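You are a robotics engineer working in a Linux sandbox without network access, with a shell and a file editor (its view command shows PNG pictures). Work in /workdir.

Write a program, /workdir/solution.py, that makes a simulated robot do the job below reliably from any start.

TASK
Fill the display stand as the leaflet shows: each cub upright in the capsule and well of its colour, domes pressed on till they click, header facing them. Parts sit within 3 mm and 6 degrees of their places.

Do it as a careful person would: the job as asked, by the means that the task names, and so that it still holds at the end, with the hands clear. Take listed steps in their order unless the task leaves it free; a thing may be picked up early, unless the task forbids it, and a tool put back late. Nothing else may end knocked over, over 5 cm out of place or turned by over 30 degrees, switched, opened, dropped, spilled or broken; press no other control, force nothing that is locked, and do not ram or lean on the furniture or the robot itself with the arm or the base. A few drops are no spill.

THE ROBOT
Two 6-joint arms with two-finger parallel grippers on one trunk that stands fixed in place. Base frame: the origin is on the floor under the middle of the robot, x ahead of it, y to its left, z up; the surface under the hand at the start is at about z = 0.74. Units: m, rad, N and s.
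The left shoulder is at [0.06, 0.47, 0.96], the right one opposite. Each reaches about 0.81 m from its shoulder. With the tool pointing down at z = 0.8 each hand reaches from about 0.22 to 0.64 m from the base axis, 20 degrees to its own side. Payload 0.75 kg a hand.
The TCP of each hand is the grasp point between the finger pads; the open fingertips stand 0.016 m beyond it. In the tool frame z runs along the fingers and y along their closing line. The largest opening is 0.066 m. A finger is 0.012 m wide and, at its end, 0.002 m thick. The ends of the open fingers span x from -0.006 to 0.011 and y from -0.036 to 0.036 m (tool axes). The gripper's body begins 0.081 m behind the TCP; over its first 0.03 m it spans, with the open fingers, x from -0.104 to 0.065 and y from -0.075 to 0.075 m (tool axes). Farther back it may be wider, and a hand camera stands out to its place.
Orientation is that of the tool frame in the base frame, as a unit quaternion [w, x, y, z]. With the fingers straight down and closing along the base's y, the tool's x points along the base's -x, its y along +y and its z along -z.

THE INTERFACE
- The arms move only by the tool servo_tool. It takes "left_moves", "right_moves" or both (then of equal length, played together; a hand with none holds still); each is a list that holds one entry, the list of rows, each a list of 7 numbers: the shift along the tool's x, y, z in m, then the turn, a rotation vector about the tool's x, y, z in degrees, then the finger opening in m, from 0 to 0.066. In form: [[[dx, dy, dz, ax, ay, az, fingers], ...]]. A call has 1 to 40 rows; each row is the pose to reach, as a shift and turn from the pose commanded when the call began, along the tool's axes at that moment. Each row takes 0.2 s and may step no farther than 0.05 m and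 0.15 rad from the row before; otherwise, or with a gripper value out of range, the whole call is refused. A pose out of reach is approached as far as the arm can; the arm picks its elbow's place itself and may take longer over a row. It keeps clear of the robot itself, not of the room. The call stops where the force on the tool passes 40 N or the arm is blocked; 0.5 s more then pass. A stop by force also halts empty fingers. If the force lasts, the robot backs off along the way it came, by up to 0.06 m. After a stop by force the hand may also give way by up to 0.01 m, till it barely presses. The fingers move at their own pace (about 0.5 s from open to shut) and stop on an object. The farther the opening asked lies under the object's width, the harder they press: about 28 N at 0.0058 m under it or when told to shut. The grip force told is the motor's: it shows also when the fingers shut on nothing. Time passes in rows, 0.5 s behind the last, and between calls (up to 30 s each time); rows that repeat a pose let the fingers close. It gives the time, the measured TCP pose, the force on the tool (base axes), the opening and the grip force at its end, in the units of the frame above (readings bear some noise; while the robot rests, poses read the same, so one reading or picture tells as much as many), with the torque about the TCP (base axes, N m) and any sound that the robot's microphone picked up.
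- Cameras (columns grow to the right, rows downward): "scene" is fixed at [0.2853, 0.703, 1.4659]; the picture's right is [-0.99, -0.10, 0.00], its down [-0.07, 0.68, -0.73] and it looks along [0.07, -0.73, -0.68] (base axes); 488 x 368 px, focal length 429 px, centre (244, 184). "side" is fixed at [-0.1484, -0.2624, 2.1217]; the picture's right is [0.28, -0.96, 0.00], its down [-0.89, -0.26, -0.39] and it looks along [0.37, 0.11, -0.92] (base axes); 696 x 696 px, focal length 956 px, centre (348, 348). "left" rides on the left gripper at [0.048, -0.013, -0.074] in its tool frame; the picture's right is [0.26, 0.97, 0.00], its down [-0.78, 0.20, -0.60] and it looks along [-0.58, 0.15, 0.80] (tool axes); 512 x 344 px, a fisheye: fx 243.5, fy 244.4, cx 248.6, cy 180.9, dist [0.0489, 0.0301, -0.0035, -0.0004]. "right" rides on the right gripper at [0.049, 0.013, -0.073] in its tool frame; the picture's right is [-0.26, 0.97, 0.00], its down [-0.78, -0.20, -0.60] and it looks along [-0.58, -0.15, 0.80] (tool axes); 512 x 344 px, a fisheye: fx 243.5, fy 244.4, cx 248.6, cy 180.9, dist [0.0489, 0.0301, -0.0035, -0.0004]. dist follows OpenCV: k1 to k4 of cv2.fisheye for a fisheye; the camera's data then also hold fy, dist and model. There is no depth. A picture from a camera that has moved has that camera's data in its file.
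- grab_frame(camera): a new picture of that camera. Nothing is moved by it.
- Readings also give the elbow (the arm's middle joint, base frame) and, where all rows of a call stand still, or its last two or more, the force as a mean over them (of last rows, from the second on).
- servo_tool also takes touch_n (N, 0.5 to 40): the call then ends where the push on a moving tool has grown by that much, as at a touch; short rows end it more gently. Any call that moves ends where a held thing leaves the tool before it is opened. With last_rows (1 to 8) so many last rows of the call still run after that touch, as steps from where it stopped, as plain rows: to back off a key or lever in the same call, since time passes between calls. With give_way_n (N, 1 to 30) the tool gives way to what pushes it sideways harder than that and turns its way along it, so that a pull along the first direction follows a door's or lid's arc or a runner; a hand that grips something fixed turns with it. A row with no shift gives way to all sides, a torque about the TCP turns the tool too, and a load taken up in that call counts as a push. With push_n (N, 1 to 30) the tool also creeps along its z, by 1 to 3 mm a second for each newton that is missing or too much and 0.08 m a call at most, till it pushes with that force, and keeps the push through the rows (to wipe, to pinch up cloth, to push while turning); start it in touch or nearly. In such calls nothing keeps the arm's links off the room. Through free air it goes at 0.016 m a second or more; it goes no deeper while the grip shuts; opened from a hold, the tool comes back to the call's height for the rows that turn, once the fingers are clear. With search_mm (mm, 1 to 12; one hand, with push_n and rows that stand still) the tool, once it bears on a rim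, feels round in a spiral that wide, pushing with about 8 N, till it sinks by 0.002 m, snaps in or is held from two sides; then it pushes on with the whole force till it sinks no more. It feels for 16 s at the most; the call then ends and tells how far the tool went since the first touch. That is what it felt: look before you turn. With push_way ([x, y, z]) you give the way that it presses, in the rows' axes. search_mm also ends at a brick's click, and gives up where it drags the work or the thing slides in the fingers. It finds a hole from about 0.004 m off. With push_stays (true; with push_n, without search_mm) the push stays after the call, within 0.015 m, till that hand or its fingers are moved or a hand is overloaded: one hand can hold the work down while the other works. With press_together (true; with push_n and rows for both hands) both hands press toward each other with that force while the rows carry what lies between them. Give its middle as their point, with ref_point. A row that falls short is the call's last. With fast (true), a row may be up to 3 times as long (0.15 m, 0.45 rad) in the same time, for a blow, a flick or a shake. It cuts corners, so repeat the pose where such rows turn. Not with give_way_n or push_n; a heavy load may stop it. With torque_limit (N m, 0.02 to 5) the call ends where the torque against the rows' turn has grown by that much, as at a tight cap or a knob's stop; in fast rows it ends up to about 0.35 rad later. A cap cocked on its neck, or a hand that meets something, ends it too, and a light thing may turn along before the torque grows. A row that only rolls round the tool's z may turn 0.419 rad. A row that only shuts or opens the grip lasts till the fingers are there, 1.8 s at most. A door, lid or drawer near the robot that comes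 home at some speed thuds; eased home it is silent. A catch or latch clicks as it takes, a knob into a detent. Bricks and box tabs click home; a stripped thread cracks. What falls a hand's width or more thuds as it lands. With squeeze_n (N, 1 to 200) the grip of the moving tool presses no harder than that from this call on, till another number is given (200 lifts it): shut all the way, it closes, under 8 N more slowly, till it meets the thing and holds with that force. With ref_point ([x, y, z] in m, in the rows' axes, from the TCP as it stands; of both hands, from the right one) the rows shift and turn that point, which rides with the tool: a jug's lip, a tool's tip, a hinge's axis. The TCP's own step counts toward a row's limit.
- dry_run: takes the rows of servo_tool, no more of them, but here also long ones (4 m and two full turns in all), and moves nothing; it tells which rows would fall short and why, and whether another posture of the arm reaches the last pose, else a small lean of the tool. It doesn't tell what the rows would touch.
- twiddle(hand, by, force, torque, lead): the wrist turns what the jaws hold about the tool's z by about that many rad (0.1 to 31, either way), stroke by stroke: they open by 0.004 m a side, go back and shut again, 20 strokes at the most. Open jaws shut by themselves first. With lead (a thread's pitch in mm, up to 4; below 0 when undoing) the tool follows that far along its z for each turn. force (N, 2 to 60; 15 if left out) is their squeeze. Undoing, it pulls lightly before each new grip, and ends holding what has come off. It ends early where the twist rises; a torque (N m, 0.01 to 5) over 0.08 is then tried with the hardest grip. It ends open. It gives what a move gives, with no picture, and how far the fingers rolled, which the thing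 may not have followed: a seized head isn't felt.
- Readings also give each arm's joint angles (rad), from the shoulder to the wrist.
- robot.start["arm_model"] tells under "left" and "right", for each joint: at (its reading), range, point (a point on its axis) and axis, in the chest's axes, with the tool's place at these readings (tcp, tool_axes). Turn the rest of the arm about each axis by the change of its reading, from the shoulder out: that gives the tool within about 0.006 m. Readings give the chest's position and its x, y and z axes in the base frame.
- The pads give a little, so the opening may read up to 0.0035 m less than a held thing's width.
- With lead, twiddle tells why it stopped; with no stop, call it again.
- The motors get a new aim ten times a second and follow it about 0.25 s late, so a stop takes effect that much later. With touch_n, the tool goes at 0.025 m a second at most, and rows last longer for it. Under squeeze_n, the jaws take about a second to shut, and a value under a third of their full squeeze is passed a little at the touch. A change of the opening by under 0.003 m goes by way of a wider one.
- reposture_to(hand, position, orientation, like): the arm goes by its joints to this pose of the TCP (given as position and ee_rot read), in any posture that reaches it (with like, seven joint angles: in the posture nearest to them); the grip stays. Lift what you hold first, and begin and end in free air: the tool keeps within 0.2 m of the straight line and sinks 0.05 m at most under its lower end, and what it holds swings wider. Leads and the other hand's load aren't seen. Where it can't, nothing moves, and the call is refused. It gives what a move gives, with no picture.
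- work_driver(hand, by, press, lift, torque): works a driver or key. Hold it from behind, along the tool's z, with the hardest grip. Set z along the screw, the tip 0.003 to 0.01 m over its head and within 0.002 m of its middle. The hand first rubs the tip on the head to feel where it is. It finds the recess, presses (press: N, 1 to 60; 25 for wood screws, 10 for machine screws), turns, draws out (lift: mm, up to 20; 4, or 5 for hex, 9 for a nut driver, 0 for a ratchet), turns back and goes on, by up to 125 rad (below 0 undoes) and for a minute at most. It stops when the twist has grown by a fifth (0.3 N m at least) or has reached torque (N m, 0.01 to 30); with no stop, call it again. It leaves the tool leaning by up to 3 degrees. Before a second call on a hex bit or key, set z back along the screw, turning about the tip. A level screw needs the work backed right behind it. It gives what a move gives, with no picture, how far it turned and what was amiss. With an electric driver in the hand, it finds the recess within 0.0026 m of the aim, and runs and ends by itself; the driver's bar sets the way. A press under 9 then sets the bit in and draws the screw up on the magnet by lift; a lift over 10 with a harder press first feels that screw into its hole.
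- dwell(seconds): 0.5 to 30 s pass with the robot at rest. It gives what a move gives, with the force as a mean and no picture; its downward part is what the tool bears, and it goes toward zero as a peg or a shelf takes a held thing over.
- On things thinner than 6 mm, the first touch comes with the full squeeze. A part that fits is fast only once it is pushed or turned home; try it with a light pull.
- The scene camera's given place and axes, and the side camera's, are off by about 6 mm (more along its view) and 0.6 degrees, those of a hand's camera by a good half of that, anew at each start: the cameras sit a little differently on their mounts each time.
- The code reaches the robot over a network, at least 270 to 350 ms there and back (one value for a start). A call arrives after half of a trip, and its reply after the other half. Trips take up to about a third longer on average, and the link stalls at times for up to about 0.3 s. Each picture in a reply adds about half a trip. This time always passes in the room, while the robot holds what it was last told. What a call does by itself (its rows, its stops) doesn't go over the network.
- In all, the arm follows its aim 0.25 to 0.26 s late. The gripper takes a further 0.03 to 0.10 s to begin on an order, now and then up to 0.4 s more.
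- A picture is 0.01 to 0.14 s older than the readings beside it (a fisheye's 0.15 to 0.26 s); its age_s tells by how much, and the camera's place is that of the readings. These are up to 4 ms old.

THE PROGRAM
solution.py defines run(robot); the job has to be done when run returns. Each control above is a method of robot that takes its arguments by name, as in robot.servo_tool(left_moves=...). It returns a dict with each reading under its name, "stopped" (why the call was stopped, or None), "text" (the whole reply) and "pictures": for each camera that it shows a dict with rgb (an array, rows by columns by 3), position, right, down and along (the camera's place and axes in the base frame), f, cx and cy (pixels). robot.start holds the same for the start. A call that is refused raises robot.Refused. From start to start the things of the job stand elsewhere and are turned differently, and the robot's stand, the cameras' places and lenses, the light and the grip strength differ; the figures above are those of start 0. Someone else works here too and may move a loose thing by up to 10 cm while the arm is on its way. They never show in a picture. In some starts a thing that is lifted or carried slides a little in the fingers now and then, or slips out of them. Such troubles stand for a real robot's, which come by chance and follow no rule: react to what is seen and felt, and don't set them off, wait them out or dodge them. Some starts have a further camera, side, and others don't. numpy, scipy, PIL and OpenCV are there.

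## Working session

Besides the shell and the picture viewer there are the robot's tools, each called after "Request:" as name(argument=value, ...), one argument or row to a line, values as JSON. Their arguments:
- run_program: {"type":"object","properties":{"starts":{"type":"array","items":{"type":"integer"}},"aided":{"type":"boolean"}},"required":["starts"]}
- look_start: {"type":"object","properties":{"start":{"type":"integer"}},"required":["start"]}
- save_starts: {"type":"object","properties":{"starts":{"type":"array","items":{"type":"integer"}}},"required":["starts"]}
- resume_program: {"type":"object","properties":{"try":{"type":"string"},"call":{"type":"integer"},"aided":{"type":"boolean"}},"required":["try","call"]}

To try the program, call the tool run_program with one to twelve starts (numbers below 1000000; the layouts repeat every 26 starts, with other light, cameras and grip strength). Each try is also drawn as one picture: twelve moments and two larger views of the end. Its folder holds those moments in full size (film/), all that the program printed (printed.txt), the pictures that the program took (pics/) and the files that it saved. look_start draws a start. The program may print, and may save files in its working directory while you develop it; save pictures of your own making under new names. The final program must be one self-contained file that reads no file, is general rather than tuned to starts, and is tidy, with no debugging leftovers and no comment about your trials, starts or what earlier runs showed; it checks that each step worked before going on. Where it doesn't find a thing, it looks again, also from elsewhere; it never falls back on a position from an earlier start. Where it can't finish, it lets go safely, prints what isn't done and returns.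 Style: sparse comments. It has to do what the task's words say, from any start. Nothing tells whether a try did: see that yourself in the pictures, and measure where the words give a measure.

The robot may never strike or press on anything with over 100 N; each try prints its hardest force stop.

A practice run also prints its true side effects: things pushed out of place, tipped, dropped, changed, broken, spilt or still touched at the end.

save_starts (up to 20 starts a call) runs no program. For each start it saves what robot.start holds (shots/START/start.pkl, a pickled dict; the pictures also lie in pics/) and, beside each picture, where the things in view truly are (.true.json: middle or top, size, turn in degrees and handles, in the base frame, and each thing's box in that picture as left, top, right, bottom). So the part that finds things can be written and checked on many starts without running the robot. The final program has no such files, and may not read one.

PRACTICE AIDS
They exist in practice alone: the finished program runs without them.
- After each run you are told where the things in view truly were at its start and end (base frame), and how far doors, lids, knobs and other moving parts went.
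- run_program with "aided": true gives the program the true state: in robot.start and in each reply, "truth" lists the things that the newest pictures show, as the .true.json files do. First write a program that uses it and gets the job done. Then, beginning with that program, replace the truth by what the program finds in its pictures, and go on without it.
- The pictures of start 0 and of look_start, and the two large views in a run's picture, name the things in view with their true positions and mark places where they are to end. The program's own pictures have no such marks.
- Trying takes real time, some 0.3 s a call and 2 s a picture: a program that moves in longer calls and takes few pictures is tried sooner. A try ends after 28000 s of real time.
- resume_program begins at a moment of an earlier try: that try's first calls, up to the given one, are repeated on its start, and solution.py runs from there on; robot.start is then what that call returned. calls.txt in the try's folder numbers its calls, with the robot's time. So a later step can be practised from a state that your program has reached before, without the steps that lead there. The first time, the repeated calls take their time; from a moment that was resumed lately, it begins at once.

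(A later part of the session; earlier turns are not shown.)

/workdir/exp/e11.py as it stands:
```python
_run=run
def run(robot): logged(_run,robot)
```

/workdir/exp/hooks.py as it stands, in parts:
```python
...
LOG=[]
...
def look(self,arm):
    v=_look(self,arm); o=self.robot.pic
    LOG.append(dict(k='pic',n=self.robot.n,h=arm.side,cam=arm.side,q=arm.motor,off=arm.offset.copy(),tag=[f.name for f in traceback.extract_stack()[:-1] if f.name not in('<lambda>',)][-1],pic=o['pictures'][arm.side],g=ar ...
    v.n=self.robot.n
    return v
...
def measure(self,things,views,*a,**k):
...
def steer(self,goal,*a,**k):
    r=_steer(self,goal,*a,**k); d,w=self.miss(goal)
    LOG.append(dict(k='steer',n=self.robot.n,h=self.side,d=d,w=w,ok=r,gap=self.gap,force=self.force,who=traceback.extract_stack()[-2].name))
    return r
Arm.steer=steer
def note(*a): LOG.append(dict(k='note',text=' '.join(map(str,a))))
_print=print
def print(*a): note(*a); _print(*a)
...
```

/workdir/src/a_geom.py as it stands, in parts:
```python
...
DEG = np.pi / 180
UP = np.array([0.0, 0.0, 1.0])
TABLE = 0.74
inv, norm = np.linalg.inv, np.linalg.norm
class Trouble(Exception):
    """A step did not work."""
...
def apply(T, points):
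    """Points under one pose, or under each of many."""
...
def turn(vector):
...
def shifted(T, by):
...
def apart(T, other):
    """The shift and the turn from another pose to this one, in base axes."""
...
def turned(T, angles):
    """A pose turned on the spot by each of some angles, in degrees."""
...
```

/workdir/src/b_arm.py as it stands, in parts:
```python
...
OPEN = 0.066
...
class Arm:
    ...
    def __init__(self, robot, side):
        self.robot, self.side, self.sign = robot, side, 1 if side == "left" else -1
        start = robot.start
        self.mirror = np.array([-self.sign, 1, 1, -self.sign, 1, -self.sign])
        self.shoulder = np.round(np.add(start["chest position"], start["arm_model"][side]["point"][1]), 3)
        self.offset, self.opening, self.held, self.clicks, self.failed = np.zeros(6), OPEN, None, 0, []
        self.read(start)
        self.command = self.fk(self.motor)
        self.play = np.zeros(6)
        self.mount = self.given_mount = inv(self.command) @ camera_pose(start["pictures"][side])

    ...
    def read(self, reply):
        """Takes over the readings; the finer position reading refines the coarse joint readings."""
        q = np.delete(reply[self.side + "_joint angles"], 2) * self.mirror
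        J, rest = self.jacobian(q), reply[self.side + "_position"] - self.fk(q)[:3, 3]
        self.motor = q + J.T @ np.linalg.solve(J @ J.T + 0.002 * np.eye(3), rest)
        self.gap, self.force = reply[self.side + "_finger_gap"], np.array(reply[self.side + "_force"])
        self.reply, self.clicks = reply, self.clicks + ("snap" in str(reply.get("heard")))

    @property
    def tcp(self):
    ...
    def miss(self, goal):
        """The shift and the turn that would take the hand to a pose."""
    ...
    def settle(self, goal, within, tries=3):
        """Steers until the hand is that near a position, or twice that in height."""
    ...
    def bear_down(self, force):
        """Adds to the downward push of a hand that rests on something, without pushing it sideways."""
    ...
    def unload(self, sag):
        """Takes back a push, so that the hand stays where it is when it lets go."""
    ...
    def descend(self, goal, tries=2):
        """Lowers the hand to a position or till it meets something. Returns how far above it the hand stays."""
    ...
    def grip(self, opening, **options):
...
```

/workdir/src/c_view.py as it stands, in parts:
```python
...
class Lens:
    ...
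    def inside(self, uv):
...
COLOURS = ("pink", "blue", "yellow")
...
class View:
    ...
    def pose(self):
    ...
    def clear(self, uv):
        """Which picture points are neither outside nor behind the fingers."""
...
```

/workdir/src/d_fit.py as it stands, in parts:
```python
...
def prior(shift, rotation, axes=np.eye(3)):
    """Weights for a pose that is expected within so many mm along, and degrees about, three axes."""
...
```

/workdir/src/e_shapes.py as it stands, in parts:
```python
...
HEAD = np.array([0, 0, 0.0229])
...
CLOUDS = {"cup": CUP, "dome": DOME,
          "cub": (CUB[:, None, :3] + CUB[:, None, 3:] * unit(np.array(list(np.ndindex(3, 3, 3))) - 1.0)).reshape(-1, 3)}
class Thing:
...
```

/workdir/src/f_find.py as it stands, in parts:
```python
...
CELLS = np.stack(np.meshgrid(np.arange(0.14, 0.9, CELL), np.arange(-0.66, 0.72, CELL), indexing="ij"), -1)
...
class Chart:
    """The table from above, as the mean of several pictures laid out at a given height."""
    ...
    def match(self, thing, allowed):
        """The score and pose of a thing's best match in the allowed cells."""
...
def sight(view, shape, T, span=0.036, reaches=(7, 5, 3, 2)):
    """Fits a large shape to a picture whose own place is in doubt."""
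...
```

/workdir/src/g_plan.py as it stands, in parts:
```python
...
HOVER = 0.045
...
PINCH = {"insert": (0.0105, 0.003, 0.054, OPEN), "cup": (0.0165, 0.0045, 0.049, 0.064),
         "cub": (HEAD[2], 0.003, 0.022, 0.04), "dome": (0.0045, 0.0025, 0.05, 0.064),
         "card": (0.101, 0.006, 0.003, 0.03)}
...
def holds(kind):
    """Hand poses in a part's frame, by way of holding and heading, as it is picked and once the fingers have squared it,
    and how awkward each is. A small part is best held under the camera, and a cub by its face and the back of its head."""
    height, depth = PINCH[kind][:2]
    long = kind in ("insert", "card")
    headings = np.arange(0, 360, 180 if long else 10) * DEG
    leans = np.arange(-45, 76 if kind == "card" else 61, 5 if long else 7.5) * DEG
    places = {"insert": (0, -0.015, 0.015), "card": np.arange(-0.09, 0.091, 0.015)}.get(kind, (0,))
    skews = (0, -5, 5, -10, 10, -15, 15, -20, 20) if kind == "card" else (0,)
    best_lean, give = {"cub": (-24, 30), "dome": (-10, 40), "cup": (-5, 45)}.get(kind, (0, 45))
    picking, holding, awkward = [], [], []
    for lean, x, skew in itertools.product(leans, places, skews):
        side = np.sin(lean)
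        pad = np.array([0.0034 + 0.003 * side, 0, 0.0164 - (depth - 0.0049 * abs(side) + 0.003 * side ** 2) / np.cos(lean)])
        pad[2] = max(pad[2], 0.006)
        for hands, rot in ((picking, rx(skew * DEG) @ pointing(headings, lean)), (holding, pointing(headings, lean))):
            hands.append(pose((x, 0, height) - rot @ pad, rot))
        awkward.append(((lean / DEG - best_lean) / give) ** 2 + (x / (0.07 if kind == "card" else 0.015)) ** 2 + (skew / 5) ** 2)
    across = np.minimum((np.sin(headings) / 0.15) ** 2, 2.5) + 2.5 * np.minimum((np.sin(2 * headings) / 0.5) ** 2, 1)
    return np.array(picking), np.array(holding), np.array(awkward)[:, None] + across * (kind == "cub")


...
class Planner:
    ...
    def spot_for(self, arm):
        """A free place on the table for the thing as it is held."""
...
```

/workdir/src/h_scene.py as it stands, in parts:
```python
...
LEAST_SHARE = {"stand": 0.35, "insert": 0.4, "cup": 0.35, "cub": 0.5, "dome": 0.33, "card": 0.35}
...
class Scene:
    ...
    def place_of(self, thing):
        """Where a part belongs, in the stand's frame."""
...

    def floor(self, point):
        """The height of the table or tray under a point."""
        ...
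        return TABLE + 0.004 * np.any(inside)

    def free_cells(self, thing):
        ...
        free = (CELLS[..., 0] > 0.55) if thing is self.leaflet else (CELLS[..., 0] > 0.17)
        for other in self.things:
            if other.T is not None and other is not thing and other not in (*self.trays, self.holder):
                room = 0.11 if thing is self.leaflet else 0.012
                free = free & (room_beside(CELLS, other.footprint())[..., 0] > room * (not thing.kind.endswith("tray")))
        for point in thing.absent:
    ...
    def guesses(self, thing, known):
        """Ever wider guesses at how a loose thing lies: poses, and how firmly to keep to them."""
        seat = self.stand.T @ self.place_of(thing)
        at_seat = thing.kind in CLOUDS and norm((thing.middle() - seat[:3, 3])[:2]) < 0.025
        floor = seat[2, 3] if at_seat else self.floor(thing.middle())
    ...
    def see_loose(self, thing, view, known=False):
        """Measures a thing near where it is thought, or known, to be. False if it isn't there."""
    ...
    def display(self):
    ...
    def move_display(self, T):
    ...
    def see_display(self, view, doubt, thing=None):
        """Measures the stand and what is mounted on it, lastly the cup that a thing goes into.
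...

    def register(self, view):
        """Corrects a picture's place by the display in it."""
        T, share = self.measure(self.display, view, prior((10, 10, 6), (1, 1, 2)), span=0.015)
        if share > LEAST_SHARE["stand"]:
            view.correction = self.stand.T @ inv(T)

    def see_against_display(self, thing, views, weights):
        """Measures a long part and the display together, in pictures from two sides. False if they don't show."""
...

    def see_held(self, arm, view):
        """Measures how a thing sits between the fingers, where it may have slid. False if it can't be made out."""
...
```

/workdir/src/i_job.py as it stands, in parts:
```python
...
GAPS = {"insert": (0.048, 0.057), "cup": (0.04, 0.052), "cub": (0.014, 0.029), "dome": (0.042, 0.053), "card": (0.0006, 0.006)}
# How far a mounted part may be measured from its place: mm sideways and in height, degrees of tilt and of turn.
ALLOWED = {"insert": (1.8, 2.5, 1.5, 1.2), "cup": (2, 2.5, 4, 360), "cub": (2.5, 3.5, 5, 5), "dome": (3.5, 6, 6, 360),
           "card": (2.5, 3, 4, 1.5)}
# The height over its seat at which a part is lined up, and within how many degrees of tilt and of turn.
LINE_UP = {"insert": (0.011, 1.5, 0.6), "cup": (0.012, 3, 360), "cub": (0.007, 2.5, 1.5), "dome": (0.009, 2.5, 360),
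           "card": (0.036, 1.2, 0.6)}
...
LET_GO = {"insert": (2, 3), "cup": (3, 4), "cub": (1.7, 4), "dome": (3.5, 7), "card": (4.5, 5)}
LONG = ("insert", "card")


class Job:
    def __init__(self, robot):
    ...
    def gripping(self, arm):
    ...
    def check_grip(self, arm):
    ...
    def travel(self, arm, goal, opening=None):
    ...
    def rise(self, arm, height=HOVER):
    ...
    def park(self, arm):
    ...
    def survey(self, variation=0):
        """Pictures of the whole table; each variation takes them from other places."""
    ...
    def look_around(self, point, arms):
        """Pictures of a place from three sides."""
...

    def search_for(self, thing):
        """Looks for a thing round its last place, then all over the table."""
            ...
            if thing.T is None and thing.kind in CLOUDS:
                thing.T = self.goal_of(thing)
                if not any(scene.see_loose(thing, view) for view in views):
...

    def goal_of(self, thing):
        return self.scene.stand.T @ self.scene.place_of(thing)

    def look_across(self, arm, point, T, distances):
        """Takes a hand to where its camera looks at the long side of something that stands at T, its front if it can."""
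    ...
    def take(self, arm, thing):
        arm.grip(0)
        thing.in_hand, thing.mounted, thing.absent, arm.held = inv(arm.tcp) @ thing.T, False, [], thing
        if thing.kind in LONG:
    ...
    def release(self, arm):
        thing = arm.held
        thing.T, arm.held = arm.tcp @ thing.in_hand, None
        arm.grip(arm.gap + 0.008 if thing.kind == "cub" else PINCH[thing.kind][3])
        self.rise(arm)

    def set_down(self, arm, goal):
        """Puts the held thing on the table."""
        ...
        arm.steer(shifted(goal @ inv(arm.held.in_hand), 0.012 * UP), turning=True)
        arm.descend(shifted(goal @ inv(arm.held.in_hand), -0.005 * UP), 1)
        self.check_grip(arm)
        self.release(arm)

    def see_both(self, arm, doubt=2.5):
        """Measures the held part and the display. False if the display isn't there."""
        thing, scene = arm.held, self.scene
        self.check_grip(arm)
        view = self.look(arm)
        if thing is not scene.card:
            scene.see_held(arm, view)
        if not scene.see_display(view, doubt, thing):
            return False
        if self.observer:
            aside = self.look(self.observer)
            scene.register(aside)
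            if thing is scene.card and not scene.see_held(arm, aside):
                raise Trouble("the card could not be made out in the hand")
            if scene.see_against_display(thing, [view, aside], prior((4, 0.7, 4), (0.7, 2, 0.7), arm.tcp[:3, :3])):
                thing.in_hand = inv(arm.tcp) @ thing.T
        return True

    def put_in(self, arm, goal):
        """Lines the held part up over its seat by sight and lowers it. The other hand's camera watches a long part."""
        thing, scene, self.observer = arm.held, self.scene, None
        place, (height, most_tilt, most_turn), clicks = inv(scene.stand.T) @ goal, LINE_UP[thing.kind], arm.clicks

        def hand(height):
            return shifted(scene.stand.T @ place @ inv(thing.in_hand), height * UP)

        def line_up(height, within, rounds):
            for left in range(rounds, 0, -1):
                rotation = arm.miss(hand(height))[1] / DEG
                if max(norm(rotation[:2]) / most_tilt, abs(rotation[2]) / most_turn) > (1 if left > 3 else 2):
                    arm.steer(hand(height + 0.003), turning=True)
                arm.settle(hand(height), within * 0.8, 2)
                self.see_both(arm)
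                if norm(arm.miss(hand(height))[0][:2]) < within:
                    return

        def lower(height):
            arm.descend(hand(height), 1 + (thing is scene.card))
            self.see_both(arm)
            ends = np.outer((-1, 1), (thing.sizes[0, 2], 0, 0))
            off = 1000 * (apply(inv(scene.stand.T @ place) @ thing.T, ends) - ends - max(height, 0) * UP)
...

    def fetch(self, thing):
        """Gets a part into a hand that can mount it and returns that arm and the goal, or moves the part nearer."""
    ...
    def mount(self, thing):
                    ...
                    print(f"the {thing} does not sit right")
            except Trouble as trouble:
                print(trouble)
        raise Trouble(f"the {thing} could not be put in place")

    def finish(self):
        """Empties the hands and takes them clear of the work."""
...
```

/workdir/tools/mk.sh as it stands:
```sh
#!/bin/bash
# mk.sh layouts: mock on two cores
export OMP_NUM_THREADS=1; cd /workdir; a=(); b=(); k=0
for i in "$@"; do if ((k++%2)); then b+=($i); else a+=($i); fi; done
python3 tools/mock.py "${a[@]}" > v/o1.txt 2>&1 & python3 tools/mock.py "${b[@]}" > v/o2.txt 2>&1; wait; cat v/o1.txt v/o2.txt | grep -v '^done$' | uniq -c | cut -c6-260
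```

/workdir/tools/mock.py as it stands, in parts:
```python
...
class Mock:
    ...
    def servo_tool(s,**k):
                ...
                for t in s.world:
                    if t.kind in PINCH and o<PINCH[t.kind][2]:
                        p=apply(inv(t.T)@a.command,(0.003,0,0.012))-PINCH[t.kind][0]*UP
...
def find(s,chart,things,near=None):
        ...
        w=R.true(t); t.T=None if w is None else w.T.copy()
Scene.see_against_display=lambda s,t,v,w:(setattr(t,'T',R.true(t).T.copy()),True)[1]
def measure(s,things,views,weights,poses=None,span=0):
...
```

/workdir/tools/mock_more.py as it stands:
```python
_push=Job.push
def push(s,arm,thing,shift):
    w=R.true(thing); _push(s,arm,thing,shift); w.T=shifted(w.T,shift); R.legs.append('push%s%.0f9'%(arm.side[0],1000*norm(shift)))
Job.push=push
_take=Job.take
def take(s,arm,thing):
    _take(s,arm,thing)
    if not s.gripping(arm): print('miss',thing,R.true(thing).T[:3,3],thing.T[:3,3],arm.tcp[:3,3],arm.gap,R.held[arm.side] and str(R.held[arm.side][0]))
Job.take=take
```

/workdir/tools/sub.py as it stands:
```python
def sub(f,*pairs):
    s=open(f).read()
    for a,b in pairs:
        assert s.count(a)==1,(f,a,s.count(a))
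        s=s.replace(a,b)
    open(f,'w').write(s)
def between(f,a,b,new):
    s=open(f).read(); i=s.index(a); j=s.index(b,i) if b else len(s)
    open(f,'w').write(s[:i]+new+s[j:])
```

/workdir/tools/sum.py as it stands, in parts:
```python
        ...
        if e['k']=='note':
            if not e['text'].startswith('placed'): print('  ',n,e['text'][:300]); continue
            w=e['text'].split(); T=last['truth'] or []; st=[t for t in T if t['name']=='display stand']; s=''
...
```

View /workdir/v/a.png

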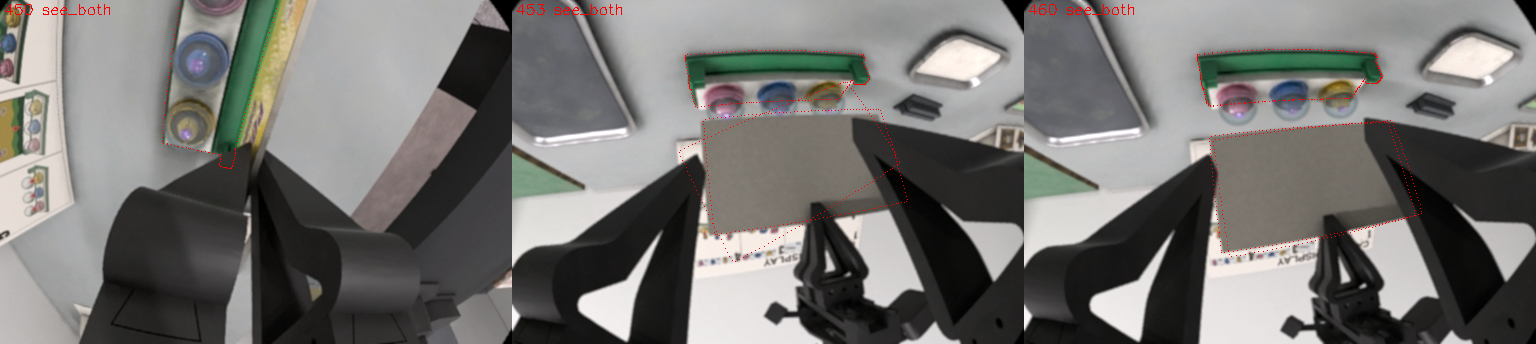

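```bash
cd /workdir; rm -rf src_ctx3; cp -r src src_ctx4; python3 - <<'E'
exec(open('tools/sub.py').read())
sub('src/b_arm.py',('''        self.offset, self.opening, self.held, self.clicks, self.failed = np.zeros(6), OPEN, None, 0, []
''','''        self.offset, self.opening, self.held = np.zeros(6), OPEN, None
        self.clicks, self.bumped, self.failed = 0, False, []
'''),('''        self.gap, self.force = reply[self.side + "_finger_gap"], np.array(reply[self.side + "_force"])
        self.reply, self.clicks = reply, self.clicks + ("snap" in str(reply.get("heard")))
''','''        self.reply, self.gap = reply, reply[self.side + "_finger_gap"]
        self.clicks += "snap" in str(reply.get("heard"))
        self.bumped |= any(word in str(reply.get("stopped")) for word in ("force", "blocked"))
'''))
sub('exp/hooks.py',(",force=arm.force))","))"),("force=self.force,",""))
sub('src/g_plan.py',('"cub": (HEAD[2], 0.003, 0.022, 0.04)','"cub": (HEAD[2], 0.0055, 0.022, 0.04)'),
 ('''"cup": (-5, 45)}.get(kind, (0, 45))''','''"cup": (-5, 45), "insert": (-10, 35), "card": (0, 45)}[kind]'''))
sub('src/h_scene.py',('''    def floor(self, point):''','''    def goal_of(self, thing):
        return self.stand.T @ self.place_of(thing)

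    def floor(self, point):'''),
('''        seat = self.stand.T @ self.place_of(thing)
''','''        seat = self.goal_of(thing)
'''),
('''        for other in self.things:
            if other.T is not None and other is not thing and other not in (*self.trays, self.holder):
''','''        under = [*self.trays, self.holder] + self.display * (thing.kind == "cub" and self.insert.mounted)
        for other in self.things:
            if other.T is not None and other is not thing and other not in under:
'''),
('''    def register(self, view):
        """Corrects a picture's place by the display in it."""
        T, share = self.measure(self.display, view, prior((10, 10, 6), (1, 1, 2)), span=0.015)
        if share > LEAST_SHARE["stand"]:
            view.correction = self.stand.T @ inv(T)
''','''    def register(self, view, things):
        """Corrects a picture's place by things in it."""
        T, share = self.measure(things, view, prior((10, 10, 6), (1, 1, 2)), span=0.018)
        if share > LEAST_SHARE[things[0].kind]:
            view.correction = things[0].T @ inv(T)
'''),
('''    def see_held(self, arm, view):''','''    def error_of(self, thing, views):
        """How far a part is off its seat: mm sideways and in height, degrees of tilt and of turn. None if it isn't there."""
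        thing.T = self.goal_of(thing)
        if len(views) > 1:
            self.register(views[1], self.display)
            seen = self.see_against_display(thing, views, prior((4, 4, 4), (2, 2, 2)))
        else:
            poses = turned(thing.T, range(-24, 25, 8) if thing.kind == "cub" else [0])
            thing.T, share = self.measure([thing], views[0], prior((2, 2, 1.5), (5, 5, 12)), poses, 0.003)
            seen = share > LEAST_SHARE[thing.kind]
        error = apart(thing.T, self.goal_of(thing))
        middle = 1000 * (thing.middle() - thing.middle(self.goal_of(thing)))
        return np.array([norm(middle[:2]), middle[2], norm(error[3:5]) / DEG, error[5] / DEG]) if seen else None

    def see_held(self, arm, view):'''))
f='src/i_job.py'
between(f,'# How far a mounted part may be measured','# The height over its seat','''# How far a mounted part may be measured from its place: mm sideways and in height, degrees of tilt and of turn.
# A cub's turn is set right once its capsule is closed, and the dome is then judged by the cub inside.
ALLOWED = {"insert": (1.8, 2.5, 1.5, 1.2), "cup": (2, 2.5, 4, 360), "cub": (2.5, 5, 7, 10), "dome": (3, 5, 7, 6),
           "card": (2.5, 3, 4, 1.5)}
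''')
sub(f,('LONG = ("insert", "card")\n','''LONG = ("insert", "card")
# Squeeze in N. A cub would spring from fingers that press hard, or that open while they press.
FIRM, GENTLE, LOOSE = 200, 8, 1.5
'''),
('''    def goal_of(self, thing):
        return self.scene.stand.T @ self.scene.place_of(thing)

''',''),
('        arm.grip(0)\n','        arm.grip(0, squeeze_n=GENTLE if thing.kind == "cub" else FIRM)\n'),
('''        thing.T, arm.held = arm.tcp @ thing.in_hand, None
        arm.grip(arm.gap + 0.008 if thing.kind == "cub" else PINCH[thing.kind][3])
''','''        thing.T, arm.held = arm.tcp @ thing.in_hand, None
        if thing.kind == "cub":
            arm.grip(0, squeeze_n=LOOSE)
        arm.grip(arm.gap + 0.006 if thing.kind == "cub" else PINCH[thing.kind][3])
'''),
('''        arm.descend(shifted(goal @ inv(arm.held.in_hand), -0.005 * UP), 1)
        self.check_grip(arm)
''','''        if arm.descend(shifted(goal @ inv(arm.held.in_hand), -0.005 * UP), 1) > 0.018:
            arm.bumped = True
            raise Trouble(f"the {arm.held} met something over the table")
        self.check_grip(arm)
'''))
between(f,'    def search_for(self, thing):','    def look_across(','''    def take_stock(self, variation=0):
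        """Finds everything that lies loose anew."""
        held = [arm.held for arm in self.arms]
        self.scene.find(Chart(self.survey(variation)),
                        [thing for thing in self.scene.things if not thing.mounted and thing not in held])

    def search_for(self, thing):
        """Looks for a thing round its last place, then at its seat, then all over the table."""
        scene = self.scene
        if thing.T is not None:
            point = np.r_[thing.middle()[:2], TABLE]
            scene.find(Chart(self.look_around(point, self.arms)), [thing], point)
        if thing.T is None and thing.kind in CLOUDS:
            thing.T = scene.goal_of(thing)
            if not any(scene.see_loose(thing, view) for view in self.look_around(thing.middle(), self.arms)):
                thing.T = None
        for variation in range(3):
            if thing.T is None:
                thing.absent = thing.absent * (variation < 2)
                self.take_stock(variation)
        if thing.T is None:
            raise Trouble(f"the {thing} was not found")

    def find_display(self, arm):
        """Looks for the stand round its last place."""
        scene = self.scene
        last, probe = scene.stand.T, Thing("insert" if scene.insert.mounted else "stand")
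        chart = Chart(self.look_around(last[:3, 3], [arm]))
        score, T = chart.match(probe, norm(CELLS - last[:2, 3], axis=-1) < 0.13)
        poses = [T @ pose((0, 0.0112, 0))] if scene.insert.mounted else turned(T, (0, 180))
        scene.move_display(max(poses, key=lambda T: sum(sight(view, stand_edges, T)[1] for view in chart.views)))
        if sum(scene.see_display(view, 20) for view in chart.views) < 2:
            scene.move_display(last)
            raise Trouble("the stand was not found")

''')
between(f,'    def see_both(self, arm, doubt=2.5):','    def fetch(self, thing):','''    def see_both(self, arm, doubt=2.5):
        """Measures the held part and the display. False if the display isn't there.
        The insert hides the display from its own hand's camera, and that camera sees the card edge on."""
        thing, scene = arm.held, self.scene
        self.check_grip(arm)
        views = [self.look(camera) for camera in (arm, self.observer) if camera]
        if thing is not scene.card:
            scene.see_held(arm, views[0])
        if thing is scene.insert:
            scene.register(views[1], [thing])
        if not scene.see_display(views[thing is scene.insert], doubt, thing):
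            return False
        if thing is scene.card:
            scene.register(views[1], scene.display)
            if not scene.see_held(arm, views[1]):
                raise Trouble("the card could not be made out in the hand")
        if self.observer and scene.see_against_display(thing, views, prior((4, 0.7, 4), (0.7, 2, 0.7), arm.tcp[:3, :3])):
            thing.in_hand = inv(arm.tcp) @ thing.T
        return True

    def holding(self, arm, place, height):
        """The hand's pose that holds its part at a height over a place on the stand."""
        return shifted(self.scene.stand.T @ place @ inv(arm.held.in_hand), height * UP)

    def bring_over(self, arm, place):
        """Carries the held part over its place. The other hand's camera watches a long part."""
        thing, stand = arm.held, self.scene.stand
        self.observer = self.other(arm) if thing.kind in LONG else None
        for _ in range(2):
            self.park(self.other(arm))
            self.travel(arm, self.holding(arm, place, 0.08 if self.observer else HOVER))
            if self.observer:
                self.look_across(self.observer, stand.T[:3, 3] + thing.height / 2 * UP, stand.T, (0.3, 0.36, 0.42))
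            if self.see_both(arm, 12):
                return
            self.find_display(self.observer or arm)
        raise Trouble("the stand could not be made out")

    def line_up(self, arm, place, height, within):
        """Steers the held part by sight until it is that near a spot over its place."""
        _, most_tilt, most_turn = LINE_UP[arm.held.kind]
        for leeway in (1, 1, 2, 2, 2):
            rotation = arm.miss(self.holding(arm, place, height))[1] / DEG
            if max(norm(rotation[:2]) / most_tilt, abs(rotation[2]) / most_turn) > leeway:
                arm.steer(self.holding(arm, place, height + 0.003), turning=True)
            arm.settle(self.holding(arm, place, height), within * 0.8, 2)
            self.see_both(arm)
            if norm(arm.miss(self.holding(arm, place, height))[0][:2]) < within:
                return

    def lower(self, arm, place, height):
        """Lowers the held part to a height over its place. False if it sticks.
        Where one end of a long part rests on something, it tries once more towards the other end."""
        thing, aside = arm.held, 0
        ends, (most_beside, most_above) = np.outer((-1, 1), (thing.sizes[0, 2], 0, 0)), LET_GO[thing.kind]
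        for _ in range(1 + (thing.kind in LONG)):
            arm.descend(self.holding(arm, place @ pose((aside, 0, 0)), height), 1 + (thing.kind == "card"))
            self.see_both(arm)
            off = 1000 * (apply(inv(self.scene.stand.T @ place) @ thing.T, ends) - ends - max(height, 0) * UP)
            if norm(off[:, :2], axis=1).max() < most_beside and off[:, 2].max() < most_above:
                return True
            aside = np.clip(0.0004 * (off[0, 2] - off[1, 2]), -0.002, 0.002)
        return False

    def put_in(self, arm, goal):
        """Lines the held part up over its seat, lowers it and lets go."""
        thing, place, clicks = arm.held, inv(self.scene.stand.T) @ goal, arm.clicks
        height, stages = LINE_UP[thing.kind][0], (0.018, -0.002) if thing.kind == "card" else [-0.003]
        self.bring_over(arm, place)
        arm.steer(self.holding(arm, place, height + 0.02), turning=True)
        self.see_both(arm, 4)
        for _ in range(4):
            self.line_up(arm, place, height + 0.006, 0.002)
            self.line_up(arm, place, height, 0.0008)
            sag = arm.sag
            if all(self.lower(arm, place, stage) for stage in stages) or arm.clicks > clicks:
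                break
            arm.steer(shifted(arm.tcp, (self.holding(arm, place, height) - arm.tcp)[2, 3] * UP))
        else:
            raise Trouble(f"the {thing} would not go into its seat")
        if thing.kind == "dome":
            for _ in range(6):
                if arm.clicks == clicks and not thing.clicked:
                    arm.bear_down(5)
            arm.unload(sag)
            thing.clicked |= arm.clicks > clicks
            self.turn_capsule(arm)
        self.release(arm)

    def check(self, thing, arm):
        """Looks at a seated part, or through a dome at its cub, and returns how far that is off its place."""
        scene, views = self.scene, [self.look(camera) for camera in (arm, self.observer) if camera]
        scene.see_display(views[0], 3, thing)
        if thing.kind != "dome":
            thing.mounted = thing.kind == "cup"
            return scene.error_of(thing, views)
        cub = scene.cubs[COLOURS.index(thing.colour)]
        error, cub.T = scene.error_of(cub, views), scene.goal_of(cub)
        return error

    def turn_capsule(self, arm):
        """The click may jolt the cub round. Turns the closed capsule in its well until the cub faces the front."""
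        dome = arm.held
        for _ in range(3 * dome.clicked):
            error = self.check(dome, arm)
            note("capsule", dome, error)
            if error is None or abs(error[3]) < 2.5:
                return
            goal = turned(dome.T, -error[3]) @ inv(dome.in_hand)
            arm.steer(shifted(goal, 0.0015 * UP), turning=True)
            arm.descend(goal)

    def in_place(self, thing, arm):
        error = self.check(thing, arm)
        note("placed", thing, error if error is not None else np.zeros(1))
        thing.mounted = error is not None and (abs(error) < ALLOWED[thing.kind]).all()
        thing.mounted &= thing.clicked or thing.kind != "dome"
        if thing.mounted or error is None:
            thing.T = self.scene.goal_of(thing)
        return thing.mounted

    def recover(self):
        """After trouble, sets down what a hand still holds and lifts the hands clear. After a bump, looks round."""
        for arm in self.arms:
            thing = arm.held
            if thing and not self.gripping(arm):
                thing.T, arm.held = arm.tcp @ thing.in_hand, None
                self.rise(arm)
                self.search_for(thing)
            elif thing:
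                self.rise(arm, 0.02)
        if any(arm.bumped for arm in self.arms):
            self.take_stock()
        for arm in self.arms:
            arm.bumped = False
            if arm.held and arm.held.kind != "card":
                self.set_down(arm, self.planner.spot_for(arm))

''')
s=open(f).read().replace('self.goal_of(','self.scene.goal_of(')
open(f,'w').write(s)
sub(f,('''            except Trouble as trouble:
                print(trouble)
        raise Trouble(f"the {thing} could''','''            except Trouble as trouble:
                print(trouble)
                if thing.T is None:
                    break
        raise Trouble(f"the {thing} could'''))
sub('exp/hooks.py',("def note(*a): LOG","np.set_printoptions(precision=1,suppress=True)\ndef note(*a): LOG"))
sub('tools/mock.py',("Scene.see_against_display=lambda","Scene.error_of=lambda s,t,v:np.zeros(4)\nScene.see_against_display=lambda"))
E
grep -n "goal_of" src/i_job.py | head -20; tools/mk.sh 0 22
```

```text
125:            thing.T = scene.goal_of(thing)
181:            leg = self.planner.next_leg(thing, self.scene.goal_of(thing))
359:        error, cub.T = scene.error_of(cub, views), scene.goal_of(cub)
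380:            thing.T = self.scene.goal_of(thing)
407:            return self.other(leg.arm), self.scene.goal_of(thing)
408:        if norm(leg.goal[:3, 3] - self.scene.goal_of(thing)[:3, 3]) < 1e-6:
419:                arm, goal = (holding[0], self.scene.goal_of(thing)) if holding else self.fetch(thing)
 1 miss blue cub [0.35 0.06 0.74] [0.35 0.06 0.74] [0.345 0.056 0.773] 0.048 pink cup
 1 the blue cub is not in the right hand
 1 miss blue cub [0.35 0.06 0.74] [0.35 0.06 0.74] [0.345 0.056 0.773] 0.048 pink cup
 1 the blue cub is not in the right hand
 1 miss blue cub [0.35 0.06 0.74] [0.35 0.06 0.74] [0.345 0.056 0.773] 0.048 pink cup
 1 the blue cub is not in the right hand
 1 miss blue cub [0.35 0.06 0.74] [0.35 0.06 0.74] [0.345 0.056 0.773] 0.048 pink cup
 1 the blue cub is not in the right hand
 1 miss blue cub [0.35 0.06 0.74] [0.35 0.06 0.74] [0.345 0.056 0.773] 0.048 pink cup
 1 the blue cub is not in the right hand
 1 miss blue cub [0.35 0.06 0.74] [0.35 0.06 0.74] [0.345 0.056 0.773] 0.048 pink cup
 1 the blue cub is not in the right hand
 1 miss blue cub [0.35 0.06 0.74] [0.35 0.06 0.74] [0.345 0.056 0.773] 0.048 pink cup
 1 the blue cub is not in the right hand
 1 the blue cub could not be put in place
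 1 not done: blue cub, yellow cub, pink dome, blue dome, yellow dome, card
 1 0 n 342 slack 0.15 bcubL4 legs 14 54s -22/0 -22/0 -22/0 -22/0 -22/0 -22/0 -22/0 -22/0 -22/0 -22/0
 1 22 n 420 slack -0.06 insR6 ycupR6 pcubL5 bcubL5 ycubL24 ycubL4 ydomR8 ydomL4 carL18 legs 15 66s -38/80 -38/80 45/90 -38/90
```

```bash
cd /workdir; cat >> tools/mock_more.py <<'E'
_rel=Job.release
def rel(s,arm):
    t=arm.held; w=R.held[arm.side][0]; _rel(s,arm)
    if os.environ.get('REL'): print('rel',t,arm.side,t.T[:3,3],w,w.T[:3,3],R.held[arm.side] and str(R.held[arm.side][0]))
Job.release=rel
E
REL=1 tools/mk.sh 0 | head -12
```

```text
 1 rel insert right [ 0.495 -0.078  0.745] insert [ 0.495 -0.078  0.748] None
 1 rel pink cup right [ 0.431 -0.055  0.751] pink cup [ 0.431 -0.055  0.754] None
 1 rel blue cup right [ 0.495 -0.078  0.751] blue cup [ 0.495 -0.078  0.754] None
 1 rel yellow cup right [ 0.56  -0.1    0.751] yellow cup [ 0.56  -0.1    0.754] None
 1 rel pink cub left [0.36  0.06  0.735] pink cub [0.36 0.06 0.74] None
 1 rel pink cub right [ 0.431 -0.055  0.755] pink cub [ 0.431 -0.055  0.758] pink cup
 1 rel blue cub left [0.35  0.06  0.735] blue cub [0.35 0.06 0.74] None
 1 miss blue cub [0.35 0.06 0.74] [0.35 0.06 0.74] [0.345 0.056 0.773] 0.048 pink cup
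 1 the blue cub is not in the right hand
 1 miss blue cub [0.35 0.06 0.74] [0.35 0.06 0.74] [0.345 0.056 0.773] 0.048 pink cup
 1 the blue cub is not in the right hand
 1 miss blue cub [0.35 0.06 0.74] [0.35 0.06 0.74] [0.345 0.056 0.773] 0.048 pink cup
```

```bash
cd /workdir; sed -i 's/if t.kind in PINCH and o<PINCH\[t.kind\]\[2\]:/if t.kind in PINCH and o==0:/' tools/mock.py; tools/mk.sh 0 9; python3 - <<'E'
exec(open('tools/sub.py').read())
sub('tools/sum.py',("if not e['text'].startswith('placed'): print","if e['text'].startswith('capsule'):\n                if len(sys.argv)>2: print('  ',n,' '.join(e['text'].split()))\n                continue\n            if not e['text'].startswith('placed'): print"))
E
./build.sh exp/hooks.py exp/e11.py
```

```text
 1 0 n 399 slack -0.07 bcubL4 ycubL145 legs 14 45s -22/0 -22/0 -22/0 -22/0 53/80 -30/0
 1 9 n 377 slack -0.09 pcubR23 ycubL4 carL33 legs 13 42s 53/30 -22/0 -38/0 -22/0 -22/0
```

Request:
run_program(
  starts=[0,25,9,22,20,7],
  aided=true,
)

```text
start 0: the program ran to its end; ended at 1143 s after 412 calls; force stops 0; side effects: none; picture: runs/028_start0/film.png
truly, at the start (base frame, m): display stand middle [0.499, -0.067, 0.759], turned -19.0 degrees; well insert middle [0.317, -0.052, 0.747], turned -81.0 degrees; header card middle [0.597, 0.255, 0.801], turned -64.0 degrees; pink capsule cup middle [0.548, -0.2, 0.751], turned -144.0 degrees; pink cub middle [0.327, 0.148, 0.758], turned -54.0 degrees; blue capsule cup middle [0.381, -0.489, 0.751], turned -74.0 degrees; blue cub middle [0.501, 0.056, 0.758], turned 168.0 degrees; yellow capsule cup middle [0.599, -0.467, 0.751], turned 86.0 degrees; yellow cub middle [0.379, 0.318, 0.75], turned 78.0 degrees; capsule dome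 middle [0.263, -0.267, 0.755], turned 142.0 degrees; capsule dome middle [0.43, -0.331, 0.759], turned 171.0 degrees; capsule dome middle [0.516, -0.388, 0.759], turned -90.0 degrees; capsule tray middle [0.44, -0.35, 0.748], turned -90.0 degrees; cub tray middle [0.454, 0.213, 0.748], turned -103.0 degrees
truly, at the end (base frame, m): display stand middle [0.503, -0.064, 0.759], turned -19.0 degrees; well insert middle [0.5, -0.074, 0.755], turned -19.0 degrees; header card middle [0.597, 0.255, 0.801], turned -64.0 degrees; pink capsule cup middle [0.435, -0.053, 0.765], turned -142.0 degrees; pink cub middle [0.435, -0.053, 0.776], turned -16.0 degrees; blue capsule cup middle [0.5, -0.074, 0.765], turned -168.0 degrees; blue cub middle [0.5, -0.075, 0.776], turned -17.0 degrees; yellow capsule cup middle [0.564, -0.096, 0.765], turned 147.0 degrees; yellow cub middle [0.379, 0.318, 0.75], turned 78.0 degrees; capsule dome middle [0.263, -0.267, 0.755], turned 142.0 degrees; capsule dome middle [0.43, -0.331, 0.759], turned 171.0 degrees; capsule dome middle [0.516, -0.388, 0.759], turned -90.0 degrees; road wheel middle [0.405, 0.599, 0.751], turned -90.0 degrees; collar middle [0.404, 0.658, 0.75], turned -90.0 degrees; drive gear middle [0.472, 0.595, 0.757], turned 30.0 degrees; capsule tray middle [0.44, -0.35, 0.748], turned -90.0 degrees
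the blue cub does not sit right
the left arm was stopped on its way
the left arm was stopped on its way
the left arm was stopped on its way
the left arm was stopped on its way
the left arm was stopped on its way
the left arm was stopped on its way
the left arm was stopped on its way
the left arm was stopped on its way
the yellow cub could not be put in place
not done: yellow cub, pink dome, blue dome, yellow dome, card
calls 412 cpu 202 t 1142.4 MB 321

start 25: the program ran to its end; ended at 533 s after 234 calls; force stops 0; side effects: display cup pink is still touched; picture: runs/028_start25/film.png
truly, at the start (base frame, m): display stand middle [0.366, 0.039, 0.759], turned -84.0 degrees; well insert middle [0.232, 0.008, 0.747], turned -93.0 degrees; header card middle [0.482, 0.307, 0.801], turned -88.0 degrees; pink capsule cup middle [0.413, -0.228, 0.755], turned -110.0 degrees; pink cub middle [0.21, 0.203, 0.758], turned -95.0 degrees; blue capsule cup middle [0.241, -0.3, 0.755], turned -111.0 degrees; blue cub middle [0.422, 0.216, 0.758], turned -85.0 degrees; yellow capsule cup middle [0.307, -0.384, 0.751], turned -78.0 degrees; yellow cub middle [0.492, 0.154, 0.758], turned 10.0 degrees; capsule dome middle [0.358, -0.124, 0.755], turned -146.0 degrees; capsule dome middle [0.313, -0.217, 0.759], turned -75.0 degrees; capsule dome middle [0.471, -0.056, 0.755], turned -38.0 degrees; cub tray middle [0.32, 0.3, 0.748], turned -90.0 degrees; card holder middle [0.481, 0.307, 0.752], turned -88.0 degrees; capsule tray middle [0.34, -0.25, 0.748], turned -90.0 degrees; leaflet middle [0.631, -0.092, 0.873], turned -87.0 degrees
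truly, at the end (base frame, m): display stand middle [0.366, 0.039, 0.759], turned -84.0 degrees; well insert middle [0.354, 0.039, 0.755], turned -84.0 degrees; header card middle [0.482, 0.307, 0.801], turned -88.0 degrees; pink capsule cup middle [0.421, 0.177, 0.896], turned -117.0 degrees; pink cub middle [0.43, 0.187, 0.9], turned 137.0 degrees; blue capsule cup middle [0.354, 0.039, 0.765], turned 131.0 degrees; blue cub middle [0.422, 0.216, 0.758], turned -85.0 degrees; yellow capsule cup middle [0.361, -0.029, 0.765], turned 147.0 degrees; yellow cub middle [0.492, 0.154, 0.758], turned 10.0 degrees; capsule dome middle [0.358, -0.124, 0.755], turned -146.0 degrees; capsule dome middle [0.313, -0.217, 0.759], turned -75.0 degrees; capsule dome middle [0.471, -0.056, 0.755], turned -38.0 degrees; card holder middle [0.481, 0.307, 0.752], turned -88.0 degrees; cub tray middle [0.32, 0.3, 0.748], turned -90.0 degrees; leaflet middle [0.631, -0.092, 0.873], turned -87.0 degrees; capsule tray middle [0.34, -0.25, 0.748], turned -90.0 degrees
the pink cub does not sit right
on.py", line 1906, in logged
  File "solution.py", line 1854, in run
  File "solution.py", line 1828, in mount
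  File "solution.py", line 1811, in fetch
  File "solution.py", line 1604, in approach
  File "solution.py", line 1532, in search_for
  File "solution.py", line 1262, in find
  File "solution.py", line 1245, in free_cells
TypeError: can't multiply sequence by non-int of type 'numpy.bool'

calls 234 cpu 99 t 532.5 MB 307

start 9: the program ran to its end; ended at 1273 s after 577 calls; force stops 0; side effects: none; picture: runs/028_start9/film.png
truly, at the start (base frame, m): display stand middle [0.515, -0.025, 0.759], turned -88.0 degrees; well insert middle [0.356, 0.018, 0.747], turned -91.0 degrees; header card middle [0.643, 0.186, 0.801], turned -120.0 degrees; pink capsule cup middle [0.354, -0.178, 0.751], turned -18.0 degrees; pink cub middle [0.63, 0.001, 0.758], turned -162.0 degrees; blue capsule cup middle [0.49, -0.3, 0.755], turned 12.0 degrees; blue cub middle [0.416, 0.363, 0.758], turned -161.0 degrees; yellow capsule cup middle [0.352, -0.485, 0.751], turned -12.0 degrees; yellow cub middle [0.482, 0.356, 0.758], turned 149.0 degrees; capsule dome middle [0.299, -0.294, 0.755], turned 62.0 degrees; capsule dome middle [0.492, -0.486, 0.755], turned 149.0 degrees; capsule dome middle [0.693, -0.35, 0.755], turned 77.0 degrees; capsule tray middle [0.49, -0.35, 0.748], turned -90.0 degrees; cub tray middle [0.47, 0.2, 0.748], turned -90.0 degrees; card holder middle [0.642, 0.187, 0.752], turned -120.0 degrees
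truly, at the end (base frame, m): display stand middle [0.515, -0.022, 0.759], turned -88.0 degrees; well insert middle [0.504, -0.022, 0.755], turned -88.0 degrees; header card middle [0.551, -0.021, 0.803], turned -88.0 degrees; pink capsule cup middle [0.502, 0.046, 0.765], turned 64.0 degrees; pink cub middle [0.502, 0.046, 0.776], turned -89.0 degrees; blue capsule cup middle [0.504, -0.022, 0.765], turned -13.0 degrees; blue cub middle [0.504, -0.022, 0.776], turned -90.0 degrees; yellow capsule cup middle [0.507, -0.09, 0.765], turned -137.0 degrees; yellow cub middle [0.506, -0.089, 0.776], turned -89.0 degrees; capsule dome middle [0.504, -0.022, 0.787], turned -45.0 degrees; capsule dome middle [0.502, 0.046, 0.787], turned 130.0 degrees; capsule dome middle [0.507, -0.09, 0.787], turned 149.0 degrees; road wheel middle [0.455, 0.599, 0.751], turned -90.0 degrees; drive gear middle [0.522, 0.595, 0.757], turned 30.0 degrees; capsule tray middle [0.49, -0.35, 0.748], turned -90.0 degrees; gear tray middle [0.49, 0.655, 0.748], turned -90.0 degrees
done
calls 577 cpu 230 t 1272.6 MB 381

start 22: the program ran to its end; ended at 749 s after 317 calls; force stops 0; side effects: none; picture: runs/028_start22/film.png
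truly, at the start (base frame, m): display stand middle [0.558, -0.004, 0.759], turned 45.0 degrees; well insert middle [0.37, -0.015, 0.747], turned -93.0 degrees; header card middle [0.615, 0.273, 0.801], turned -100.0 degrees; pink capsule cup middle [0.329, -0.178, 0.751], turned 106.0 degrees; pink cub middle [0.352, 0.204, 0.758], turned -173.0 degrees; blue capsule cup middle [0.615, -0.161, 0.751], turned 72.0 degrees; blue cub middle [0.514, 0.177, 0.762], turned 3.0 degrees; yellow capsule cup middle [0.439, -0.329, 0.755], turned 94.0 degrees; yellow cub middle [0.764, 0.267, 0.758], turned -110.0 degrees; capsule dome middle [0.458, -0.175, 0.755], turned 109.0 degrees; capsule dome middle [0.529, -0.288, 0.759], turned 145.0 degrees; capsule dome middle [0.608, -0.337, 0.759], turned -15.0 degrees; capsule tray middle [0.511, -0.336, 0.748], turned -94.0 degrees; cub tray middle [0.494, 0.24, 0.748], turned -85.0 degrees
truly, at the end (base frame, m): display stand middle [0.56, -0.004, 0.759], turned 45.0 degrees; well insert middle [0.568, -0.012, 0.755], turned 45.0 degrees; header card middle [0.615, 0.273, 0.801], turned -100.0 degrees; pink capsule cup middle [0.52, -0.06, 0.765], turned -8.0 degrees; pink cub middle [0.522, -0.061, 0.776], turned 40.0 degrees; blue capsule cup middle [0.568, -0.012, 0.765], turned 119.0 degrees; blue cub middle [0.569, -0.013, 0.776], turned 41.0 degrees; yellow capsule cup middle [0.616, 0.037, 0.765], turned 98.0 degrees; yellow cub middle [0.764, 0.267, 0.758], turned -110.0 degrees; capsule dome middle [0.458, -0.175, 0.755], turned 109.0 degrees; capsule dome middle [0.529, -0.288, 0.759], turned 145.0 degrees; capsule dome middle [0.608, -0.337, 0.759], turned -15.0 degrees; card holder middle [0.613, 0.273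, 0.752], turned -100.0 degrees; cub tray middle [0.494, 0.24, 0.748], turned -85.0 degrees; leaflet middle [0.816, 0.008, 0.873], turned -95.0 degrees; capsule tray middle [0.511, -0.336, 0.748], turned -94.0 degrees
on.py", line 1906, in logged
  File "solution.py", line 1854, in run
  File "solution.py", line 1828, in mount
  File "solution.py", line 1811, in fetch
  File "solution.py", line 1604, in approach
  File "solution.py", line 1532, in search_for
  File "solution.py", line 1262, in find
  File "solution.py", line 1245, in free_cells
TypeError: can't multiply sequence by non-int of type 'numpy.bool'

calls 317 cpu 147 t 748.0 MB 309

start 20: the program ran to its end; ended at 1496 s after 579 calls; force stops 0; side effects: none; picture: runs/028_start20/film.png
truly, at the start (base frame, m): display stand middle [0.47, -0.019, 0.759], turned -85.0 degrees; well insert middle [0.312, 0.037, 0.747], turned 95.0 degrees; header card middle [0.646, 0.246, 0.801], turned -112.0 degrees; pink capsule cup middle [0.44, -0.262, 0.755], turned -90.0 degrees; pink cub middle [0.582, 0.037, 0.758], turned 63.0 degrees; blue capsule cup middle [0.375, -0.436, 0.751], turned -56.0 degrees; blue cub middle [0.532, 0.157, 0.758], turned 3.0 degrees; yellow capsule cup middle [0.44, -0.174, 0.751], turned -175.0 degrees; yellow cub middle [0.304, 0.299, 0.758], turned -56.0 degrees; capsule dome middle [0.364, -0.338, 0.759], turned -90.0 degrees; capsule dome middle [0.307, -0.148, 0.755], turned 139.0 degrees; capsule dome middle [0.486, -0.36, 0.759], turned -96.0 degrees; capsule tray middle [0.44, -0.3, 0.748], turned -90.0 degrees; cub tray middle [0.42, 0.25, 0.748], turned -90.0 degrees; leaflet middle [0.76, -0.128, 0.873], turned -83.0 degrees; card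 holder middle [0.645, 0.246, 0.752], turned -112.0 degrees
truly, at the end (base frame, m): display stand middle [0.471, -0.018, 0.759], turned -85.0 degrees; well insert middle [0.46, -0.018, 0.755], turned -85.0 degrees; header card middle [0.678, 0.234, 0.801], turned -113.0 degrees; pink capsule cup middle [0.454, 0.049, 0.765], turned -132.0 degrees; pink cub middle [0.452, 0.05, 0.776], turned -84.0 degrees; blue capsule cup middle [0.46, -0.018, 0.765], turned 111.0 degrees; blue cub middle [0.459, -0.018, 0.776], turned -86.0 degrees; yellow capsule cup middle [0.466, -0.086, 0.765], turned 26.0 degrees; yellow cub middle [0.465, -0.087, 0.776], turned -86.0 degrees; capsule dome middle [0.46, -0.018, 0.787], turned 114.0 degrees; capsule dome middle [0.454, 0.049, 0.787], turned -79.0 degrees; capsule dome middle [0.466, -0.086, 0.787], turned 96.0 degrees; road wheel middle [0.405, 0.649, 0.751], turned -90.0 degrees; drive gear middle [0.472, 0.645, 0.757], turned 30.0 degrees; capsule tray middle [0.44, -0.3, 0.748], turned -90.0 degrees; gear tray middle [0.44, 0.705, 0.748], turned -90.0 degrees
the card is not in the left hand
the card is not in the right hand
the card is not in the right hand
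the card is not in the right hand
the card is not in the right hand
the card is not in the right hand
the card is not in the right hand
the card is not in the right hand
the card could not be put in place
not done: card
calls 579 cpu 241 t 1496.0 MB 430

start 7: the program ran to its end; ended at 1097 s after 462 calls; force stops 0; side effects: none; picture: runs/028_start7/film.png
truly, at the start (base frame, m): display stand middle [0.43, -0.146, 0.759], turned 89.0 degrees; well insert middle [0.327, -0.074, 0.747], turned -83.0 degrees; header card middle [0.566, 0.074, 0.801], turned -95.0 degrees; pink capsule cup middle [0.389, -0.33, 0.756], turned -73.0 degrees; pink cub middle [0.527, -0.071, 0.758], turned 18.0 degrees; blue capsule cup middle [0.497, -0.535, 0.751], turned 121.0 degrees; blue cub middle [0.394, 0.165, 0.762], turned 99.0 degrees; yellow capsule cup middle [0.561, -0.223, 0.751], turned -162.0 degrees; yellow cub middle [0.484, 0.04, 0.758], turned 46.0 degrees; capsule dome middle [0.296, -0.237, 0.755], turned 57.0 degrees; capsule dome middle [0.44, -0.438, 0.759], turned -90.0 degrees; capsule dome middle [0.368, -0.401, 0.759], turned 170.0 degrees; cub tray middle [0.421, 0.18, 0.748], turned -84.0 degrees; capsule tray middle [0.44, -0.4, 0.748], turned -90.0 degrees; card holder middle [0.565, 0.074, 0.752], turned -95.0 degrees
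truly, at the end (base frame, m): display stand middle [0.43, -0.146, 0.759], turned 89.0 degrees; well insert middle [0.442, -0.145, 0.755], turned 89.0 degrees; header card middle [0.394, -0.145, 0.803], turned 89.0 degrees; pink capsule cup middle [0.441, -0.213, 0.765], turned 14.0 degrees; pink cub middle [0.442, -0.213, 0.776], turned 90.0 degrees; blue capsule cup middle [0.443, -0.145, 0.765], turned -76.0 degrees; blue cub middle [0.443, -0.146, 0.776], turned 87.0 degrees; yellow capsule cup middle [0.444, -0.077, 0.765], turned -113.0 degrees; yellow cub middle [0.445, -0.077, 0.776], turned 88.0 degrees; capsule dome middle [0.441, -0.213, 0.787], turned -116.0 degrees; capsule dome middle [0.443, -0.145, 0.787], turned -112.0 degrees; capsule dome middle [0.444, -0.077, 0.787], turned 79.0 degrees; road wheel middle [0.405, 0.549, 0.751], turned -90.0 degrees; capsule tray middle [0.44, -0.4, 0.748], turned -90.0 degrees; gear tray middle [0.44, 0.605, 0.748], turned -90.0 degrees; drive gear middle [0.472, 0.545, 0.757], turned 30.0 degrees
done
calls 462 cpu 182 t 1096.8 MB 358
```

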